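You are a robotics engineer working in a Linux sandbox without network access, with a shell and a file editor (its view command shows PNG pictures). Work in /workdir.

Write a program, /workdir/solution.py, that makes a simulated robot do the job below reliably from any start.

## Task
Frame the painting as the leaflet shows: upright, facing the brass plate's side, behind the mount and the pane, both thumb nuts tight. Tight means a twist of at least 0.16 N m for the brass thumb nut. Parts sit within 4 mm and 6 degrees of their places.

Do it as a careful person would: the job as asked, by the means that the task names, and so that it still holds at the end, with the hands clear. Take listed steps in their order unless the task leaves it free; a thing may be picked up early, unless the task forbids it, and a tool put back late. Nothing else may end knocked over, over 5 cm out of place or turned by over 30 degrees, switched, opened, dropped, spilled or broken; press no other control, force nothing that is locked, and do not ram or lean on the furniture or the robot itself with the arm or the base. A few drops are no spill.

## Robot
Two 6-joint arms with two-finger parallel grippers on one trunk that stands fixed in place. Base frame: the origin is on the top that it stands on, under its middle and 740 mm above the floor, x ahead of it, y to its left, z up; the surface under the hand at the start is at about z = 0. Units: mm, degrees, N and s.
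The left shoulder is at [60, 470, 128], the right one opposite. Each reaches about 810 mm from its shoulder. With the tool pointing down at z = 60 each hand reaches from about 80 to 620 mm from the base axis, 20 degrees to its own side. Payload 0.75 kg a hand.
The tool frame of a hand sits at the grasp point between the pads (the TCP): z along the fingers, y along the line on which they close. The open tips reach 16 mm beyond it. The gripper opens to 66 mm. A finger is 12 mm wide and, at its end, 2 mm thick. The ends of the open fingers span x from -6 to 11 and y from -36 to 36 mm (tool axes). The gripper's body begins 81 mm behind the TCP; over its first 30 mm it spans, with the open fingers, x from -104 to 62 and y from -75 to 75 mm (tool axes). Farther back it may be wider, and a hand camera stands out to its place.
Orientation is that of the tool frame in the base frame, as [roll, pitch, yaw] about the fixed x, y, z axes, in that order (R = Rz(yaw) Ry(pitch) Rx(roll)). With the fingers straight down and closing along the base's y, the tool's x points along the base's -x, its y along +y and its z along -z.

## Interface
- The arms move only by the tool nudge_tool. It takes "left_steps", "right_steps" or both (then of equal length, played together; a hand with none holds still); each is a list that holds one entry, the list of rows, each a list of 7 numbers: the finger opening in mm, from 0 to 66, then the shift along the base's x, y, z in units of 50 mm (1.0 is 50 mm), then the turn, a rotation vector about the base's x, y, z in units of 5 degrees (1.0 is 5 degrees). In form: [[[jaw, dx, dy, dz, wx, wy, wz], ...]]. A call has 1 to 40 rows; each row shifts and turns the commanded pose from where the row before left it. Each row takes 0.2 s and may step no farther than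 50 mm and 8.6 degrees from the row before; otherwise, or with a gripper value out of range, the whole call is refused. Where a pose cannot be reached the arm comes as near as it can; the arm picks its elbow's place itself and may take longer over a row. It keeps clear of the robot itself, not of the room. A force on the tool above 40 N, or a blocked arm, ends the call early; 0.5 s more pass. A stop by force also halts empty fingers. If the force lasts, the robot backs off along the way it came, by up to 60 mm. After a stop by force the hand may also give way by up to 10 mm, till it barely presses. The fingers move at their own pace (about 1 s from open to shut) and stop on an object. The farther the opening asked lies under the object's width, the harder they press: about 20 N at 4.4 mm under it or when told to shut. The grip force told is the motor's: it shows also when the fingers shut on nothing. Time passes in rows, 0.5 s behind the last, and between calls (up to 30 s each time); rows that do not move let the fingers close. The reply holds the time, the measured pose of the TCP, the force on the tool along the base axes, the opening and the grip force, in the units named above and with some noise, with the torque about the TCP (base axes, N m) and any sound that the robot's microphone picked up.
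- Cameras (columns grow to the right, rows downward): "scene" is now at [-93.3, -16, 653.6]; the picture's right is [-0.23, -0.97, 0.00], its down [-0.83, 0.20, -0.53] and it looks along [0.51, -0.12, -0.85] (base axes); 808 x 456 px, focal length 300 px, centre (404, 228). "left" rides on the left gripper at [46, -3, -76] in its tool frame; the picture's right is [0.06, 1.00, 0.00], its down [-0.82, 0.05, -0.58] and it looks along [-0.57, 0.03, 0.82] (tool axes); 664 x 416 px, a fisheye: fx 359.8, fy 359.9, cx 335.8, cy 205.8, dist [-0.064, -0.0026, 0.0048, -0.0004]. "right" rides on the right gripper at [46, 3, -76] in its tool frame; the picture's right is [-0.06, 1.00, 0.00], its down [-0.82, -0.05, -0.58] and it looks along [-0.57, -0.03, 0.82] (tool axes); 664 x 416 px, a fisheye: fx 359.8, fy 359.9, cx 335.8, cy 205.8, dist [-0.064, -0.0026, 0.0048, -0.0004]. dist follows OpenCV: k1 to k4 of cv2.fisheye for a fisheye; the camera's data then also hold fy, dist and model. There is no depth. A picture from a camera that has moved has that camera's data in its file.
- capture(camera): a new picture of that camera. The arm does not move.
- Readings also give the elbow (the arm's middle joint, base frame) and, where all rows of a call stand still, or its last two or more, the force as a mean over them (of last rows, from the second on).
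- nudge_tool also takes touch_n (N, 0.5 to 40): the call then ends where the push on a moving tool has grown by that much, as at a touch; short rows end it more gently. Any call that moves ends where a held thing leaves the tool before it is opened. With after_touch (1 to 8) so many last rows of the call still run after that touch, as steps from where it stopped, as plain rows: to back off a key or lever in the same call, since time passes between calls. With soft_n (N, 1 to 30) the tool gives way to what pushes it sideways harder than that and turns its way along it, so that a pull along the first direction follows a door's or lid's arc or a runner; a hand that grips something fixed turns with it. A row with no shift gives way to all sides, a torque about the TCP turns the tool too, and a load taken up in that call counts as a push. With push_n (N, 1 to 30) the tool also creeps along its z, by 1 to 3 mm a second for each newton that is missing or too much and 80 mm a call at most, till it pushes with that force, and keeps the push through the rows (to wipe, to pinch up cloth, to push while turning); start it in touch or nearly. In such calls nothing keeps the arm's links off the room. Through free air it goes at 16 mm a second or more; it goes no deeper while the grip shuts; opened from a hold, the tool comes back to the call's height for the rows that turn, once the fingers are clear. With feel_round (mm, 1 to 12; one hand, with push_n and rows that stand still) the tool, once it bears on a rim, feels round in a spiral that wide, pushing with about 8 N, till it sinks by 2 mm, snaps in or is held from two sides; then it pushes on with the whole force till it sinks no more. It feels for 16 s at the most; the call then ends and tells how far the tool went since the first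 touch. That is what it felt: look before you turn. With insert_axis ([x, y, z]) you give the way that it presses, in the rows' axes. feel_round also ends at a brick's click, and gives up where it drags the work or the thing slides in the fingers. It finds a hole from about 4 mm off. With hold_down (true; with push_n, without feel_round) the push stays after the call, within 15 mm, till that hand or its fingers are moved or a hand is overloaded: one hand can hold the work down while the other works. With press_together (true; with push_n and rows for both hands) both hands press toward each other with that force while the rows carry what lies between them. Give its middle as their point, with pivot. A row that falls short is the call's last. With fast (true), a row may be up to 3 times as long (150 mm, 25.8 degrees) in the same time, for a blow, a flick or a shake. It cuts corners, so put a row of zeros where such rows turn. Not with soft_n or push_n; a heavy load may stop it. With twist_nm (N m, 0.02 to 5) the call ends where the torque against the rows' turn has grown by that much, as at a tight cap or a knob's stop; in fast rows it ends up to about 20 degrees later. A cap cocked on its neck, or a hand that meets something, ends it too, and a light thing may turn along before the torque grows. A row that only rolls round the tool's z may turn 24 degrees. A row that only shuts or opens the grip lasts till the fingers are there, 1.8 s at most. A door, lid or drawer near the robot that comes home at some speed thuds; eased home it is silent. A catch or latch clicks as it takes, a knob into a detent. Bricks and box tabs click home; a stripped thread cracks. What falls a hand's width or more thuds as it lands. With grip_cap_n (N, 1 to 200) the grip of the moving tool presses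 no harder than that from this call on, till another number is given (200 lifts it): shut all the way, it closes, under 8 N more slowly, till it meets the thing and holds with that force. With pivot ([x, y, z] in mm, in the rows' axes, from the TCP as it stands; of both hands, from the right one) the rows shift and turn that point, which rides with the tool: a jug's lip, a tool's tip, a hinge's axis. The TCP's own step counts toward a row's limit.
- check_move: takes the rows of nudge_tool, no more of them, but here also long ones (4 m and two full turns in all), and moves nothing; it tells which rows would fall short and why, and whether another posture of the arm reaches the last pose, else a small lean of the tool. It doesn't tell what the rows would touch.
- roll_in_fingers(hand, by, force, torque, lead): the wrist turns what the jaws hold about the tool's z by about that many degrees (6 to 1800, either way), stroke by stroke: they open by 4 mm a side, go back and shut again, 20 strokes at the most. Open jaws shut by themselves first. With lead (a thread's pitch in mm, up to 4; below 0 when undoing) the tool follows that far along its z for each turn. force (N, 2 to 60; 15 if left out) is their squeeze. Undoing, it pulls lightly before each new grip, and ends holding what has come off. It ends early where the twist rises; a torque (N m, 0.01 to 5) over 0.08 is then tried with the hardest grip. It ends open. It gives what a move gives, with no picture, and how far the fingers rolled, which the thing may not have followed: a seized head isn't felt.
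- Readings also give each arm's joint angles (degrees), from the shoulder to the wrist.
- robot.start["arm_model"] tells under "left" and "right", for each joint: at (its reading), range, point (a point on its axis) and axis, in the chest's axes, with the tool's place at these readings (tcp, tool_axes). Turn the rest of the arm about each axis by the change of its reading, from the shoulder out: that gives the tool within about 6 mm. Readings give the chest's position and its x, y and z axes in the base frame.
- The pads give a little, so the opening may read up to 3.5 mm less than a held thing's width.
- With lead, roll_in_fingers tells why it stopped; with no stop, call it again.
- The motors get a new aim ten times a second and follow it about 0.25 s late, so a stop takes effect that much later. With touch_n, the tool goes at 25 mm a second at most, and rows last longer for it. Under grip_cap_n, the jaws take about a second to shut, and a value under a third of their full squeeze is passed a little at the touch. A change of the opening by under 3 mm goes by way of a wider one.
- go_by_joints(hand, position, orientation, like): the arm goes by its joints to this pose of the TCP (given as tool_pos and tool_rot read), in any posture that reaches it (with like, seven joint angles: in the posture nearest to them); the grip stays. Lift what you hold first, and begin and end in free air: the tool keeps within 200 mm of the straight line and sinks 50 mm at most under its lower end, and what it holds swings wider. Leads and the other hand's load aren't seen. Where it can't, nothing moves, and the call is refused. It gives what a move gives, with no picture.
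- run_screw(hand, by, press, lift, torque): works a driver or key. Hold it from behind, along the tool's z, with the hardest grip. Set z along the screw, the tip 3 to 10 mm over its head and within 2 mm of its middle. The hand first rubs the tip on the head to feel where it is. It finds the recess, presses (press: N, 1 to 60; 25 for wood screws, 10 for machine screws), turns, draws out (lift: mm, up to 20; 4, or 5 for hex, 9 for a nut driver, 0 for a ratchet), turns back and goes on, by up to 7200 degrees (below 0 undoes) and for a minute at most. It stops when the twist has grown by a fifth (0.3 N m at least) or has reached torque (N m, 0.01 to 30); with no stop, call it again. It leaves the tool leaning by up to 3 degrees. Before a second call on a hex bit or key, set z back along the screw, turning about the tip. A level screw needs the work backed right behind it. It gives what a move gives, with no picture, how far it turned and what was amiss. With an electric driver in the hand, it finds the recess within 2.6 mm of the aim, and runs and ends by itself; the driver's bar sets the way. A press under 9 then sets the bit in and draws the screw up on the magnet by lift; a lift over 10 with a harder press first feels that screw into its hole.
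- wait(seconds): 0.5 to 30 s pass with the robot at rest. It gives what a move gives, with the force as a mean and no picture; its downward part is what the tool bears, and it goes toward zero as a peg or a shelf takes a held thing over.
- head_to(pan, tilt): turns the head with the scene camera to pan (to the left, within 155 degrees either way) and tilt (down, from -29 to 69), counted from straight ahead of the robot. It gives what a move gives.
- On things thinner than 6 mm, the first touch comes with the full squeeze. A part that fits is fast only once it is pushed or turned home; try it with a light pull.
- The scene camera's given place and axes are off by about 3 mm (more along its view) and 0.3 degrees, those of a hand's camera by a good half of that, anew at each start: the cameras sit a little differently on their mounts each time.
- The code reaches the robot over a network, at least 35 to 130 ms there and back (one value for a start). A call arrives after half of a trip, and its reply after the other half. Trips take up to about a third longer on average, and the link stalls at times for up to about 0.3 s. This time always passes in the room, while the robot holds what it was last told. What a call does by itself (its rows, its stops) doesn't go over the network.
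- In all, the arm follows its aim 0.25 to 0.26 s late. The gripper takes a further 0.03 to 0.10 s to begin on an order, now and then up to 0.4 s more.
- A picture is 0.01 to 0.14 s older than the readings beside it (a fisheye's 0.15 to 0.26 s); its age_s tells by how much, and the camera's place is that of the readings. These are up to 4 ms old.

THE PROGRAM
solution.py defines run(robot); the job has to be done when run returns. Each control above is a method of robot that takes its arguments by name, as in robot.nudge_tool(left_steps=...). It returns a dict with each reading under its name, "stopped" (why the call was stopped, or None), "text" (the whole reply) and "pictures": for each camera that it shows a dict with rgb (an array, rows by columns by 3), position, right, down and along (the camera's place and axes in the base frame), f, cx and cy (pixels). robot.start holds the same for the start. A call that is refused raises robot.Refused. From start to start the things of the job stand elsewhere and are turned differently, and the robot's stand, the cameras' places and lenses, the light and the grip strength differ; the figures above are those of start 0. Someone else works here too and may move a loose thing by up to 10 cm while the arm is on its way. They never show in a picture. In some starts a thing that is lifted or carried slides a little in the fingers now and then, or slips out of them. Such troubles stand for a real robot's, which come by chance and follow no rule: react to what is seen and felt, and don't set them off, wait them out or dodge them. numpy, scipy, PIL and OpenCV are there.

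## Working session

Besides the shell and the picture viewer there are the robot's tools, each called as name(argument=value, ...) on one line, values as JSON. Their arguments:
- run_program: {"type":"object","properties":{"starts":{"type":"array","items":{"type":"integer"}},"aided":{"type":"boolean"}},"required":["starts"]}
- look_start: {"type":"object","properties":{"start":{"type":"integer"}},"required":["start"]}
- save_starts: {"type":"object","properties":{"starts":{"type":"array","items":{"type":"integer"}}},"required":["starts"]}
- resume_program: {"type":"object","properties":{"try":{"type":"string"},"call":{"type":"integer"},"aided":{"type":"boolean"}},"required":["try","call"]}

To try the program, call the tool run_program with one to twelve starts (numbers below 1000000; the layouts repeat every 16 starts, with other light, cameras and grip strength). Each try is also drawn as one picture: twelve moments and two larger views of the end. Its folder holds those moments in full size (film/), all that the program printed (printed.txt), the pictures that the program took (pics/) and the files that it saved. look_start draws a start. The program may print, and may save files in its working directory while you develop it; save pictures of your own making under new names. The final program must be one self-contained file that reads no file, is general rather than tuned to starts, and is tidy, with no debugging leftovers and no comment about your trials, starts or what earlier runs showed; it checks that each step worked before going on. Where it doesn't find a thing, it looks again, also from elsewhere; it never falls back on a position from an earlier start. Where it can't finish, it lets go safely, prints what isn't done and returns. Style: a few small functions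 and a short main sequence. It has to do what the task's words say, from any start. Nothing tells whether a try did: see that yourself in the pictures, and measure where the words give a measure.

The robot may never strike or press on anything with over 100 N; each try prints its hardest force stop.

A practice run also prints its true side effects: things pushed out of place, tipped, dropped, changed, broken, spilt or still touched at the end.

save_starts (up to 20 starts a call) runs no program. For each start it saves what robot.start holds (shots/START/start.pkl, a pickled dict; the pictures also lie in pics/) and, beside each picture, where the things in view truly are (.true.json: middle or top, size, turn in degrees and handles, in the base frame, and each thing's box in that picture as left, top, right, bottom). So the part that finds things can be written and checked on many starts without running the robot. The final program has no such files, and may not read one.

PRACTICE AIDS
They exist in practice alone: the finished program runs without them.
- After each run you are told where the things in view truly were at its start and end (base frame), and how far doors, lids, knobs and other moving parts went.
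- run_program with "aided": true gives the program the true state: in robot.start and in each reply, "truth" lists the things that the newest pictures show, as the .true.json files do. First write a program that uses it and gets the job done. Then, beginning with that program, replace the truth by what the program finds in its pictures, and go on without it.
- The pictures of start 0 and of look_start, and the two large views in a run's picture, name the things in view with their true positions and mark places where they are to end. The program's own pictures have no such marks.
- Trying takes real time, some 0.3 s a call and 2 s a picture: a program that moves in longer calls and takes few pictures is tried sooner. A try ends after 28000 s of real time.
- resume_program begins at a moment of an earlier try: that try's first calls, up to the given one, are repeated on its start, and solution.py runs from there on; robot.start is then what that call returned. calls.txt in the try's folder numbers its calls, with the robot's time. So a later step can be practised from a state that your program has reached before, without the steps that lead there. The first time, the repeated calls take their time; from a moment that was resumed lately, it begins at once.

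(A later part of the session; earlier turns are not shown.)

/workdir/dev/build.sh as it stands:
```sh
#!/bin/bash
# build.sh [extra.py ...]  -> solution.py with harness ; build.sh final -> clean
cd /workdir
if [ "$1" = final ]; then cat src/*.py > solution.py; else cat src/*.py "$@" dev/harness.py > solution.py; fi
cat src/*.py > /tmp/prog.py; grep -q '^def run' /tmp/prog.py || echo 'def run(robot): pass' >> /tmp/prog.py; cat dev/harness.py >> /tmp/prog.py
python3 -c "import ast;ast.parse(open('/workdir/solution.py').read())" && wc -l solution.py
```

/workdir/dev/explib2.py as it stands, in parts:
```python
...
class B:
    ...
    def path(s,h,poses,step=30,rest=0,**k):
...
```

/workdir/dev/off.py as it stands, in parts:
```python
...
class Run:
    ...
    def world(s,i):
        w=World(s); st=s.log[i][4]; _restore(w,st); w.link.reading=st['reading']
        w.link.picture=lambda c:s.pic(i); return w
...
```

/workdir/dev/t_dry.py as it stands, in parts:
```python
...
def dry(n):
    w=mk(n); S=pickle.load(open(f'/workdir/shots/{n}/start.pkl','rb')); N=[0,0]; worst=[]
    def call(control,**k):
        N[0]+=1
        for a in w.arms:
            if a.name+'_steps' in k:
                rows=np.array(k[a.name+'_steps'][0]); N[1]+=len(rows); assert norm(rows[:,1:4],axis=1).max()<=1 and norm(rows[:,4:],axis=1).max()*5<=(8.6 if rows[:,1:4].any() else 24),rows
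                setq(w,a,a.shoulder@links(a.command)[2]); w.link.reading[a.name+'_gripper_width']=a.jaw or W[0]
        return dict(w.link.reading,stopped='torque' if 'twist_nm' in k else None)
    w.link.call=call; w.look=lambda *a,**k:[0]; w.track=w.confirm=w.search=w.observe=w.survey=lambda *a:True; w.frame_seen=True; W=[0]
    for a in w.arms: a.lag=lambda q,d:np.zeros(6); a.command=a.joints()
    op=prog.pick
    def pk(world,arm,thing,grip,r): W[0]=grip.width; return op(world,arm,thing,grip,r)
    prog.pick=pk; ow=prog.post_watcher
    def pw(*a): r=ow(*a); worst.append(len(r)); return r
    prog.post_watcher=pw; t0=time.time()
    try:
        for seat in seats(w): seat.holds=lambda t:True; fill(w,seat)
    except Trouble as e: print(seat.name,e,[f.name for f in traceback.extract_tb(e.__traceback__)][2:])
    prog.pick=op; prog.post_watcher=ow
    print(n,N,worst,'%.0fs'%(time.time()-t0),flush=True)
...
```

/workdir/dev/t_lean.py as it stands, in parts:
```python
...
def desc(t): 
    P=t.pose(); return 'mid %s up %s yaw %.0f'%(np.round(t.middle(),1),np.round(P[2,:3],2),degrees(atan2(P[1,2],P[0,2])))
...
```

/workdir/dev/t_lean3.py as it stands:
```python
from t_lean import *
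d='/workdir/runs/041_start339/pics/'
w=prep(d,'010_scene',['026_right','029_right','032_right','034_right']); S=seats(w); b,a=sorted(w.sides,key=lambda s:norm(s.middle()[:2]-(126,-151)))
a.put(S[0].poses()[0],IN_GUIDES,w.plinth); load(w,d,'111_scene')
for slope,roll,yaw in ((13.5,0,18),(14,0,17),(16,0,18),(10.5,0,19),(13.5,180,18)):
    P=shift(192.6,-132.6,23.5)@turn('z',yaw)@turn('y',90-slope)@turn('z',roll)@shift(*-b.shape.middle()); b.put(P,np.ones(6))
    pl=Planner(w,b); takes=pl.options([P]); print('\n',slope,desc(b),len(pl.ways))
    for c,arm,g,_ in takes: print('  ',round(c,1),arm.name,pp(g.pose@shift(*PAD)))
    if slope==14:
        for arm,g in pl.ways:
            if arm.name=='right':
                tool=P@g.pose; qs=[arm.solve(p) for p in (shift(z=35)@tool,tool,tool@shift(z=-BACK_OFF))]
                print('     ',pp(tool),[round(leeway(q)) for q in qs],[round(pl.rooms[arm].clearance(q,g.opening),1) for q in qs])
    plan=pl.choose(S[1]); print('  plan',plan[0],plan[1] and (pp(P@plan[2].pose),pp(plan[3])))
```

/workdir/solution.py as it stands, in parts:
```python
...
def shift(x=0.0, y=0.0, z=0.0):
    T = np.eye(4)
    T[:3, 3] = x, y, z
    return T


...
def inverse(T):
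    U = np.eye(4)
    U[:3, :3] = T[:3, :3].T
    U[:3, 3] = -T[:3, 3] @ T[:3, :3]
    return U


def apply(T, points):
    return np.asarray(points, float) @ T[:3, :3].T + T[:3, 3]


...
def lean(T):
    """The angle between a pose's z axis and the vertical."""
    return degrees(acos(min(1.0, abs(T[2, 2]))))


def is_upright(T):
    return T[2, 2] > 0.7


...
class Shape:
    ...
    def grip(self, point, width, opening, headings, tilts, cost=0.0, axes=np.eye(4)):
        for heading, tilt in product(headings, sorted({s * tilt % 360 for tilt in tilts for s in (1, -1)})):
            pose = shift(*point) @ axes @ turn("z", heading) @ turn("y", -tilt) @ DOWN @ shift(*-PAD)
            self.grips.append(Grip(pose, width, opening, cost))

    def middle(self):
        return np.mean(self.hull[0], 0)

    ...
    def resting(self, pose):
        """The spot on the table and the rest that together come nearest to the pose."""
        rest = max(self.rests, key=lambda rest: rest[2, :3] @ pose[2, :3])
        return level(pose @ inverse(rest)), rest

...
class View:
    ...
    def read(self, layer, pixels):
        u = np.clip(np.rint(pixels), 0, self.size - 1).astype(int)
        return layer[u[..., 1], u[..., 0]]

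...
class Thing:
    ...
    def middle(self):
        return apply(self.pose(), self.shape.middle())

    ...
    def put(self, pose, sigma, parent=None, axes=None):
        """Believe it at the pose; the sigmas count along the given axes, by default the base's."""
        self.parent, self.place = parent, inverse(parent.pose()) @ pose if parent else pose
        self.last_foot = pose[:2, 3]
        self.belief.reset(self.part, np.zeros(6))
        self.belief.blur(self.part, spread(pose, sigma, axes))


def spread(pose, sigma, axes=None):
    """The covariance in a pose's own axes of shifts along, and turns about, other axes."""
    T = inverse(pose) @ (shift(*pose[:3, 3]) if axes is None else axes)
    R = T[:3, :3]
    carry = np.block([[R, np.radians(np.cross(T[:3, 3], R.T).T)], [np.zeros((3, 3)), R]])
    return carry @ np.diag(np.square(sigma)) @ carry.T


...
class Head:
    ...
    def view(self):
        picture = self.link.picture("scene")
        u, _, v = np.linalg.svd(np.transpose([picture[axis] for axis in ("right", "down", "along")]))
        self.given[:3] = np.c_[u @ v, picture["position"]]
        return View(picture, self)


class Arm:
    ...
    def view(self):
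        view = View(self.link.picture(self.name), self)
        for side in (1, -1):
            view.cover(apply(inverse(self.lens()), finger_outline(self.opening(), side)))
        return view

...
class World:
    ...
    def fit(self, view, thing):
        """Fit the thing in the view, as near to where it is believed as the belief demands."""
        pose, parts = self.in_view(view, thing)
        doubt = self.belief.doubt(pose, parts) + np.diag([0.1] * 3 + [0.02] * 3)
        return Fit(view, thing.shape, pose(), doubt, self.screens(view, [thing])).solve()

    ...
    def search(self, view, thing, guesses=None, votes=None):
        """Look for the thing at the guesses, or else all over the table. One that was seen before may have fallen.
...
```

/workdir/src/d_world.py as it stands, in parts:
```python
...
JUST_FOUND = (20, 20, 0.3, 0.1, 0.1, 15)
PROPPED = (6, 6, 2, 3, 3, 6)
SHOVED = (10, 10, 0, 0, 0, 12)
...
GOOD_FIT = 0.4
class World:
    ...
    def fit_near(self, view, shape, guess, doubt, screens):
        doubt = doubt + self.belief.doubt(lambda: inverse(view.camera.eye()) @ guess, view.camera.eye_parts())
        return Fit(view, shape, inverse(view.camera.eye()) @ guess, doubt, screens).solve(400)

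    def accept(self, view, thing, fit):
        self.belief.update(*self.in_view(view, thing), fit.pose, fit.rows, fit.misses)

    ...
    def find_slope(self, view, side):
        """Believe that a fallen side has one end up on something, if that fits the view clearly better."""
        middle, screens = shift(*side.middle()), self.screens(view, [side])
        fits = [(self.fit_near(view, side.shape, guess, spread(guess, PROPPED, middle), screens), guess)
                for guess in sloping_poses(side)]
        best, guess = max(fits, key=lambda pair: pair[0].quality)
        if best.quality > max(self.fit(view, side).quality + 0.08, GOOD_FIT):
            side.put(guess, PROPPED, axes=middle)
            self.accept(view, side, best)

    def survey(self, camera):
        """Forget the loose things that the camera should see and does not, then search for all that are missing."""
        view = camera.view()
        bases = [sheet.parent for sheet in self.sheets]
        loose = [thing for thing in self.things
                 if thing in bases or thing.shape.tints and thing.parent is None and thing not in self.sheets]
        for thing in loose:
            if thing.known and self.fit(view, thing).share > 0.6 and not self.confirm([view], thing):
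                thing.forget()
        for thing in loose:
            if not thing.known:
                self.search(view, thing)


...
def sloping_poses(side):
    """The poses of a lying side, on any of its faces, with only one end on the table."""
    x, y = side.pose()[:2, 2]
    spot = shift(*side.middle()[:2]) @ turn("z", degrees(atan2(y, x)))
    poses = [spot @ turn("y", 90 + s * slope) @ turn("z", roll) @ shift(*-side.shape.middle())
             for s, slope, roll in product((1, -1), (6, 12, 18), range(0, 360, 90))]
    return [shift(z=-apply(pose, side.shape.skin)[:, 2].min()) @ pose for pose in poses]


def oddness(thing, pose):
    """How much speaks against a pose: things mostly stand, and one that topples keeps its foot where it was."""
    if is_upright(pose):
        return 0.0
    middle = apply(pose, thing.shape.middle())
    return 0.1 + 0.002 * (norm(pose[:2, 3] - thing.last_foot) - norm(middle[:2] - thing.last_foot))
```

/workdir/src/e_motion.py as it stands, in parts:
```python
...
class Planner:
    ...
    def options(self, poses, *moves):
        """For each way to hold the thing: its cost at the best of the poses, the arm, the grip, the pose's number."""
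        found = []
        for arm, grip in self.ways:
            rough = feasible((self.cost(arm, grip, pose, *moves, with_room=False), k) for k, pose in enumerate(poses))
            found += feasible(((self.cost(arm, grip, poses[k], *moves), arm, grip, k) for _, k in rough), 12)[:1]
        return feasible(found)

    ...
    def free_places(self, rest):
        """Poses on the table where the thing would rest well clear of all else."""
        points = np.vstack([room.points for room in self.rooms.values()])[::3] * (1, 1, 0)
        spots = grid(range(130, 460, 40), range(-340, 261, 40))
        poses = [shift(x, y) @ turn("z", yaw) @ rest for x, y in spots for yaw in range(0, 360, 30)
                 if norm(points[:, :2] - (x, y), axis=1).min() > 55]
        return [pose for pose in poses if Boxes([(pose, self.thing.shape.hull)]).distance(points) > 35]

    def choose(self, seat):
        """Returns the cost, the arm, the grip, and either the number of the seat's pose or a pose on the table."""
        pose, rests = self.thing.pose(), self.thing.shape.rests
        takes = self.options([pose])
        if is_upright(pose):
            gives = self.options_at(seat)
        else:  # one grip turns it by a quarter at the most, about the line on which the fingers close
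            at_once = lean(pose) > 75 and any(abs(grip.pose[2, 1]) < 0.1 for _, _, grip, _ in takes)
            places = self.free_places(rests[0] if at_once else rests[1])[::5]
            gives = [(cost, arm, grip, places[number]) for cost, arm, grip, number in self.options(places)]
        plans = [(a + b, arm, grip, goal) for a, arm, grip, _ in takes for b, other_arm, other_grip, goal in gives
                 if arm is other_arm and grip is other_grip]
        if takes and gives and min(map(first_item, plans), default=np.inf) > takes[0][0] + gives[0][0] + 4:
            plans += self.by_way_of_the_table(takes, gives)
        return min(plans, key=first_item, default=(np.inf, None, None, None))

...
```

```bash
cd /workdir && python3 - <<'EOF'
p='src/e_motion.py'; s=open(p).read()
old='''        else:  # one grip turns it by a quarter at the most, about the line on which the fingers close
            at_once = lean(pose) > 75 and any(abs(grip.pose[2, 1]) < 0.1 for _, _, grip, _ in takes)
            places = self.free_places(rests[0] if at_once else rests[1])[::5]
'''
new='''        else:
            places = self.free_places(self.next_rest(takes))[::5]
'''
assert old in s; s=s.replace(old,new)
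old='''        pose, rests = self.thing.pose(), self.thing.shape.rests
        takes = self.options([pose])
        if is_upright(pose):
'''
new='''        takes = self.options([self.thing.pose()])
        if is_upright(self.thing.pose()):
'''
assert old in s; s=s.replace(old,new)
s=s.replace('''    def choose(self, seat):
''','''    def next_rest(self, takes):
        """How a fallen thing is set down on its way to upright. One that slopes is first laid flat.

        One grip turns it by a quarter at the most, about the line on which the fingers close.
        """
        pose, shape = self.thing.pose(), self.thing.shape
        _, rest = shape.resting(pose)
        if lean(pose @ inverse(rest)) > 3:
            return rest
        at_once = lean(pose) > 75 and any(abs(grip.pose[2, 1]) < 0.1 for _, _, grip, _ in takes)
        return shape.rests[0 if at_once else 1]

    def choose(self, seat):
''')
open(p,'w').write(s)
EOF
dev/build.sh final; cp /tmp/keep.py solution.py
export OMP_NUM_THREADS=1 OPENBLAS_NUM_THREADS=1
cat > dev/t_lean4.py <<'EOF'
from t_lean import *
import os
n=0
for d in sorted(glob.glob('/workdir/runs/0[234]*/log.pkl'))[::-1]:
    tr=os.path.dirname(d)+'/printed.txt'
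    if not any('side' in l and ('left the tool' in l or 'do not hold' in l) for l in open(tr)): continue
    r=Run(d.split('/')[-2])
    for i in r.caps:
        e=r.log[i]; c=e[2]['camera']
        if c=='scene' or i>330 or e[4]['reading'][c+'_tool_pos'][2]<150 or r.log[i-1][1]=='capture': continue
        if not any(j in r.log and r.log[j][1]=='head_to' for j in range(i-5,i)): continue
        try: w=r.world(i)
        except Exception as x: print(d,x); break
        for b in w.sides:
            if b.known and b.parent is None and not is_upright(b.pose()):
                w,v=r.view(i,w); f=w.search(v,b); q=w.fit(v,b).quality; a=desc(b)
                Q=[]; fn=w.fit_near; w.fit_near=lambda *a:(Q.append(fn(*a)),Q[-1])[1]
                w.find_slope(v,b); print(d.split('/')[-2],i,round(q,2),a,'|',round(max(x.quality for x in Q),2),desc(b) if desc(b)!=a else 'same',flush=True)
EOF
python3 dev/t_lean3.py | grep -A0 "plan" & timeout 200 python3 dev/t_lean4.py; wait
```

```text
1975 solution.py
  plan 3.1691745370251283 ('[205.9 -128.3 36.1 | 180.0 -13.5 18.0]', '[156.0 -55.0 8.5 | 120.0 90.0 0.0]')
--
  plan 3.1597406025662957 ('[205.8 -128.6 36.2 | 180.0 -14.0 17.0]', '[156.0 -55.0 8.5 | 120.0 90.0 0.0]')
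--
  plan 3.133529696760946 ('[205.3 -128.5 36.7 | 180.0 -16.0 18.0]', '[156.0 -55.0 8.5 | 120.0 90.0 0.0]')
--
  plan 3.308392103404193 ('[206.4 -127.9 35.4 | 180.0 -10.5 19.0]', '[156.0 -55.0 8.5 | 120.0 90.0 0.0]')
--
  plan 3.159168295861243 ('[205.9 -128.3 36.1 | 180.0 -13.5 18.0]', '[130.0 -8.0 16.5 | 90.0 -90.0 0.0]')
```

```bash
cd /workdir && grep -H "side" runs/*/printed.txt runs/*/trace.txt 2>/dev/null | grep -E "left the tool|do not hold|not seen in" | cut -c1-110 | sort -u | head -40
```

```text
runs/014_start13/printed.txt:right side: the right arm was stopped in row 9 (right hand): the held thing left 
runs/014_start33/printed.txt:right side: the right arm was stopped in row 9 (right hand): the held thing left 
runs/026_start203/printed.txt:right side: the fingers do not hold the side
runs/026_start203/printed.txt:right side: the right arm was stopped in row 9 (right hand): the held thing left
runs/026_start204/printed.txt:right side: the fingers do not hold the side
runs/031_start301/printed.txt:right side: the right arm was stopped in row 5 (right hand): the held thing left
runs/035_start318/printed.txt:left side: the side is not seen in the fingers
runs/035_start318/printed.txt:right side: the right arm was stopped in row 9 (right hand): the held thing left
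runs/035_start323/printed.txt:right side: the fingers do not hold the side
runs/037_start332/printed.txt:right side: the right arm was stopped in row 7 (right hand): the held thing left
runs/041_start339/printed.txt:left side: the right arm was stopped in row 8 (right hand): the held thing left 
runs/041_start344/printed.txt:right side: the right arm was stopped in row 8 (right hand): the held thing left
runs/041_start346/printed.txt:left side: the fingers do not hold the side
```

```bash
cd /workdir && ls -d runs/02[0-6]* | tr '\n' ' '; for r in 031_start301 035_start318 037_start332; do echo; echo $r; ls runs/$r/pics | grep png | sed -n 4,34p | sed 's/.png//' | tr '\n' ' '; done
export OMP_NUM_THREADS=1 OPENBLAS_NUM_THREADS=1
sed -i "s#^    if not any('side' in l.*#    if not any(k in d for k in ('start13','start203','start204')): continue#; s#runs/0\[234\]\*#runs/0[12]*#; s#if not any(j in r.log and r.log\[j\]\[1\]=='head_to' for j in range(i-5,i))#if not any(j in r.log and r.log[j][1]=='head_to' for j in range(i-6,i))#" dev/t_lean4.py; timeout 200 python3 dev/t_lean4.py
```

```text
runs/020_start30 runs/021_start30 runs/022_start30 runs/023_start13 runs/024_start19 runs/025_start101 runs/025_start46 runs/025_start51 runs/025_start52 runs/025_start55 runs/025_start57 runs/026_start200 runs/026_start201 runs/026_start202 runs/026_start203 runs/026_start204 runs/026_start205 runs/026_start206 runs/026_start207 runs/026_start208 runs/026_start209 runs/026_start210 runs/026_start211 
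031_start301
010_scene 013_left 014_left 016_left 019_left 021_left 026_right 027_right 029_right 032_right 034_right 038_scene 041_right 043_right 048_right 049_scene 058_scene 061_right 063_right 068_right 069_scene 073_left 074_right 076_left 077_right 079_left 080_right 083_left 085_left 088_left 090_left 
035_start318
010_scene 013_left 014_left 016_left 019_left 021_left 026_right 027_right 029_right 032_right 034_right 038_scene 041_right 043_right 048_right 049_scene 058_scene 061_right 063_right 069_right 070_scene 075_left 076_right 078_left 079_right 082_left 083_right 085_left 087_left 089_left 092_left 
037_start332
010_scene 013_left 014_left 016_left 019_left 021_left 026_right 027_right 029_right 032_right 034_right 038_scene 041_right 043_right 051_right 052_scene 061_scene 064_right 066_right 071_right 072_scene 076_left 077_right 079_left 080_right 082_left 083_right 086_left 088_left 090_left 092_left 023_start13 52 0.74 mid [  73.4 -267.1   17. ] up [-0. -1. -0.] yaw -157 | 0.76 same
023_start13 89 0.58 mid [  73.2 -267.9   16.7] up [-0. -1.  0.] yaw -157 | 0.59 same
023_start13 131 0.29 mid [ 241.  -221.4   12.5] up [-1. -0.  0.] yaw 23 | 0.64 mid [ 232.3 -211.7   23.2] up [0.97 0.02 0.23] yaw 30
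023_start13 139 0.36 mid [ 234.9 -213.8   12.5] up [ 1. -0.  0.] yaw 29 | 0.68 mid [ 231.6 -211.5   23.3] up [-0.97 -0.    0.23] yaw 30
023_start13 181 0.72 mid [ 165.9 -145.1   12.5] up [ 1. -0. -0.] yaw 178 | 0.79 same
```

```bash
cd /workdir && python3 - <<'EOF'
p='src/d_world.py'; s=open(p).read()
a=s.index("        middle, screens = shift(*side.middle())"); b=s.index("    def survey")
s=s[:a]+'''        def fit_at(guess):
            return self.fit_near(view, side.shape, guess, spread(guess, PROPPED, low_end(side, guess)), screens)

        screens = self.screens(view, [side])
        best, guess = max(((fit_at(guess), guess) for guess in sloping_poses(side)), key=lambda pair: pair[0].quality)
        if best.quality > max(self.fit(view, side).quality + 0.08, GOOD_FIT):
            side.put(guess, PROPPED, axes=low_end(side, guess))
            self.accept(view, side, best)

'''+s[b:]
s=s.replace("PROPPED = (6, 6, 2, 3, 3, 6)","PROPPED = (6, 6, 0.5, 2, 2, 6)")
s=s.replace('''def oddness(thing, pose):
''','''def low_end(thing, pose):
    points = apply(pose, thing.shape.skin)
    return shift(*points[points[:, 2] < 0.1].mean(0))


def oddness(thing, pose):
''')
s=s.replace("(6, 12, 18), range(0, 360, 90))]","(5, 9, 13, 17), range(0, 360, 90))]")
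open(p,'w').write(s)
EOF
dev/build.sh final; cp /tmp/keep.py solution.py
export OMP_NUM_THREADS=1 OPENBLAS_NUM_THREADS=1
sed -i "s#('start13','start203','start204')#('023_start13',)#" dev/t_lean4.py
(for a in "111 114 119" "122 124 128,131" "134 136 140" "154 156 160,162"; do python3 dev/t_lean2.py 041_start339 010 026,029,032,034 $a 1 "(126,-151)" | tail -n +4 & done; python3 dev/t_lean4.py; wait)
```

```text
1981 solution.py
023_start13 52 0.74 mid [  73.4 -267.1   17. ] up [-0. -1. -0.] yaw -157 | 0.78 same
023_start13 89 0.58 mid [  73.2 -267.9   16.7] up [-0. -1.  0.] yaw -157 | 0.57 same
023_start13 131 0.29 mid [ 241.  -221.4   12.5] up [-1. -0.  0.] yaw 23 | 0.65 mid [ 232.  -210.6   21.9] up [ 0.98 -0.01  0.18] yaw 30
023_start13 139 0.36 mid [ 234.9 -213.8   12.5] up [ 1. -0.  0.] yaw 29 | 0.68 mid [ 231.6 -211.5   24.1] up [0.97 0.   0.23] yaw 30
023_start13 181 0.72 mid [ 165.9 -145.1   12.5] up [ 1. -0. -0.] yaw 178 | 0.81 mid [ 167.5 -144.9   12.1] up [1.   0.02 0.01] yaw 179
 slope 5.1s [0.6  0.6  0.62 0.64] 0.66 mid [ 192.7 -131.1   20.6] up [ 0.99 -0.05  0.16] yaw 20 
 plan 3.4 [206.9 -126.5 32.0 | -176.9 -9.1 19.7] [156.0 -15.0 16.5 | 60.0 -90.0 0.0] 
  119 False 0.39 mid [ 192.7 -131.1   20.6] up [ 0.99 -0.05  0.16] yaw 20
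 slope 5.1s [0.58 0.59 0.6  0.63] 0.65 mid [ 192.7 -131.6   20.2] up [ 0.99 -0.06  0.15] yaw 20 
 plan 3.5 [206.9 -127.1 31.6 | -176.7 -8.7 19.9] [156.0 -15.0 16.5 | 60.0 -90.0 0.0] 
  128 True 0.49 mid [ 194.1 -132.9   20.4] up [ 0.99 -0.06  0.15] yaw 17 
  131 True 0.45 mid [ 194.1 -132.8   20.6] up [ 0.99 -0.06  0.15] yaw 17
 slope 5.5s [0.57 0.59 0.62 0.63] 0.64 mid [ 192.8 -132.8   24.1] up [-0.97  0.02  0.23] yaw 18 
 plan 3.2 [206.2 -128.7 36.6 | -178.8 -13.3 17.8] [130.0 72.0 8.5 | 90.0 90.0 0.0] 
  160 True 0.74 mid [ 192.5 -132.2   24. ] up [-0.97  0.02  0.23] yaw 18 
  162 True 0.66 mid [ 192.5 -132.2   24.1] up [-0.97  0.02  0.23] yaw 18
 slope 5.3s [0.57 0.58 0.62 0.67] 0.67 mid [ 192.9 -132.8   24.1] up [-0.97  0.02  0.23] yaw 18 
 plan 3.2 [206.3 -128.7 36.6 | -179.1 -13.3 17.7] [130.0 72.0 8.5 | 90.0 90.0 0.0] 
  140 True 0.65 mid [ 192.7 -132.3   23.7] up [-0.97  0.01  0.23] yaw 18
```

```bash
cd /workdir && export OMP_NUM_THREADS=1 OPENBLAS_NUM_THREADS=1; dev/build.sh final; diff dev/solution_041.py solution.py; awk 'length>120' solution.py; python3 -m pyflakes solution.py 2>&1 | head; head -12 dev/t_dry.py; sed -i 's/w.track=w.confirm=w.search=/w.find_slope=w.track=w.confirm=w.search=/' dev/t_fall.py; cd dev; (timeout 150 python3 t_fall.py 3 9 | cut -c1-200) & (timeout 150 python3 t_dry.py 3 2>&1 | tail -5 | cut -c1-200); wait
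```

```text
1981 solution.py
1068a1069
> PROPPED = (6, 6, 0.5, 2, 2, 6)
1119a1121,1124
>     def fit_near(self, view, shape, guess, doubt, screens):
>         doubt = doubt + self.belief.doubt(lambda: inverse(view.camera.eye()) @ guess, view.camera.eye_parts())
>         return Fit(view, shape, inverse(view.camera.eye()) @ guess, doubt, screens).solve(400)
> 
1177,1179c1182
<             doubt = spread(guess, (5, 5, 0.5, 0.1, 0.1, 6))
<             doubt += self.belief.doubt(lambda: inverse(view.camera.eye()) @ guess, view.camera.eye_parts())
<             fit = Fit(view, shape, inverse(eye) @ guess, doubt, screens).solve(400)
---
>             fit = self.fit_near(view, shape, guess, spread(guess, (5, 5, 0.5, 0.1, 0.1, 6)), screens)
1200a1204,1214
>     def find_slope(self, view, side):
>         """Believe that a fallen side has one end up on something, if that fits the view clearly better."""
>         def fit_at(guess):
>             return self.fit_near(view, side.shape, guess, spread(guess, PROPPED, low_end(side, guess)), screens)
> 
>         screens = self.screens(view, [side])
>         best, guess = max(((fit_at(guess), guess) for guess in sloping_poses(side)), key=lambda pair: pair[0].quality)
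>         if best.quality > max(self.fit(view, side).quality + 0.08, GOOD_FIT):
>             side.put(guess, PROPPED, axes=low_end(side, guess))
>             self.accept(view, side, best)
> 
1218a1233,1246
> def sloping_poses(side):
>     """The poses of a lying side, on any of its faces, with only one end on the table."""
>     x, y = side.pose()[:2, 2]
>     spot = shift(*side.middle()[:2]) @ turn("z", degrees(atan2(y, x)))
>     poses = [spot @ turn("y", 90 + s * slope) @ turn("z", roll) @ shift(*-side.shape.middle())
>              for s, slope, roll in product((1, -1), (5, 9, 13, 17), range(0, 360, 90))]
>     return [shift(z=-apply(pose, side.shape.skin)[:, 2].min()) @ pose for pose in poses]
> 
> 
> def low_end(thing, pose):
>     points = apply(pose, thing.shape.skin)
>     return shift(*points[points[:, 2] < 0.1].mean(0))
> 
> 
1381a1410,1411
>             if thing in world.sides and not is_upright(thing.pose()):
>                 world.find_slope(view, thing)
1445a1476,1487
>     def next_rest(self, takes):
>         """How a fallen thing is set down on its way to upright. One that slopes is first laid flat.
> 
>         One grip turns it by a quarter at the most, about the line on which the fingers close.
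>         """
>         pose, shape = self.thing.pose(), self.thing.shape
>         _, rest = shape.resting(pose)
>         if lean(pose @ inverse(rest)) > 3:
>             return rest
>         at_once = lean(pose) > 75 and any(abs(grip.pose[2, 1]) < 0.1 for _, _, grip, _ in takes)
>         return shape.rests[0 if at_once else 1]
> 
1448,1450c1490,1491
<         pose, rests = self.thing.pose(), self.thing.shape.rests
<         takes = self.options([pose])
<         if is_upright(pose):
---
>         takes = self.options([self.thing.pose()])
>         if is_upright(self.thing.pose()):
1452,1454c1493,1494
<         else:  # one grip turns it by a quarter at the most, about the line on which the fingers close
<             at_once = lean(pose) > 75 and any(abs(grip.pose[2, 1]) < 0.1 for _, _, grip, _ in takes)
<             places = self.free_places(rests[0] if at_once else rests[1])[::5]
---
>         else:
>             places = self.free_places(self.next_rest(takes))[::5]
python3.13: No module named pyflakes
# dry run with ideal kinematics and no pictures: catches crashes and path trouble
from t_plan import *
import traceback
def dry(n):
    w=mk(n); S=pickle.load(open(f'/workdir/shots/{n}/start.pkl','rb')); N=[0,0]; worst=[]
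    def call(control,**k):
        N[0]+=1
        for a in w.arms:
            if a.name+'_steps' in k:
                rows=np.array(k[a.name+'_steps'][0]); N[1]+=len(rows); assert norm(rows[:,1:4],axis=1).max()<=1 and norm(rows[:,4:],axis=1).max()*5<=(8.6 if rows[:,1:4].any() else 24),rows
                setq(w,a,a.shoulder@links(a.command)[2]); w.link.reading[a.name+'_gripper_width']=a.jaw or W[0]
        return dict(w.link.reading,stopped='torque' if 'twist_nm' in k else None)
3 [211, 2406] [1, 1, 1, 1, 1, 1, 1, 1, 1, 1, 1] 33s
12 side [94.6 -164.8 17.0 | 90.0 0.0 -71.5] r35 >55(250,-176,1) r0 OK 5s
0 thumb nut [195.0 -176.4 18.5 | 180.0 55.0 -7.5] v v v r15 >20(245,-211,0) v v v r38 >52(410,-220,1) v v v r0 OK 7s
11 thumb nut [169.4 -398.8 11.8 | -140.8 90.0 0.0] !rm can bring the thu[] !rm can bring the thu[] !rm can bring the thu[] !rm can bring the thu[] !rm can bring the thu[] !rm can bring the thu[] !rm c
6 thumb nut [364.2 -278.3 18.5 | 180.0 55.0 85.6] v v v r15 >20(330,-290,0) v v v r38 >52(370,-100,1) v v v r0 >0(130,-20,1) l0 OK 19s
12 side [108.8 -165.6 8.5 | 109.4 90.0 0.0] r25 >65(127,-138,1) r10 OK 7s
15 thumb nut [176.3 -336.2 21.0 | -180.0 0.0 -131.0] v v r38 >52(361,-295,0) v v v r0 >0(325,-171,0) v v v r52 >38(330,-340,1) v v v r0 OK 13s
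0 thumb nut [380.3 -495.1 18.5 | 180.0 55.0 -10.3] v v v r15 >20(245,-211,0) v v v r38 >52(410,-220,1) v v v r0 >0(130,-20,1) l0 OK 17s
7 thumb nut [275.7 -100.4 21.0 | 180.0 0.0 -120.3] v v v r0 >0(290,-100,-1) v v v r52 >38(219,-185,0) v v v r38 >52(330,-140,1) v v v r0 >0(130,-20,1) l0 OK 19s
9 side [168.4 -270.3 17.0 | 90.0 0.0 -93.0] r0 >0(227,-173,0) r35 >55(207,-222,1) r28 OK 8s
```

```bash
cd /workdir && cp -r src dev/src_042 && cat src/*.py | cmp - solution.py
```

```text
(no output)
```

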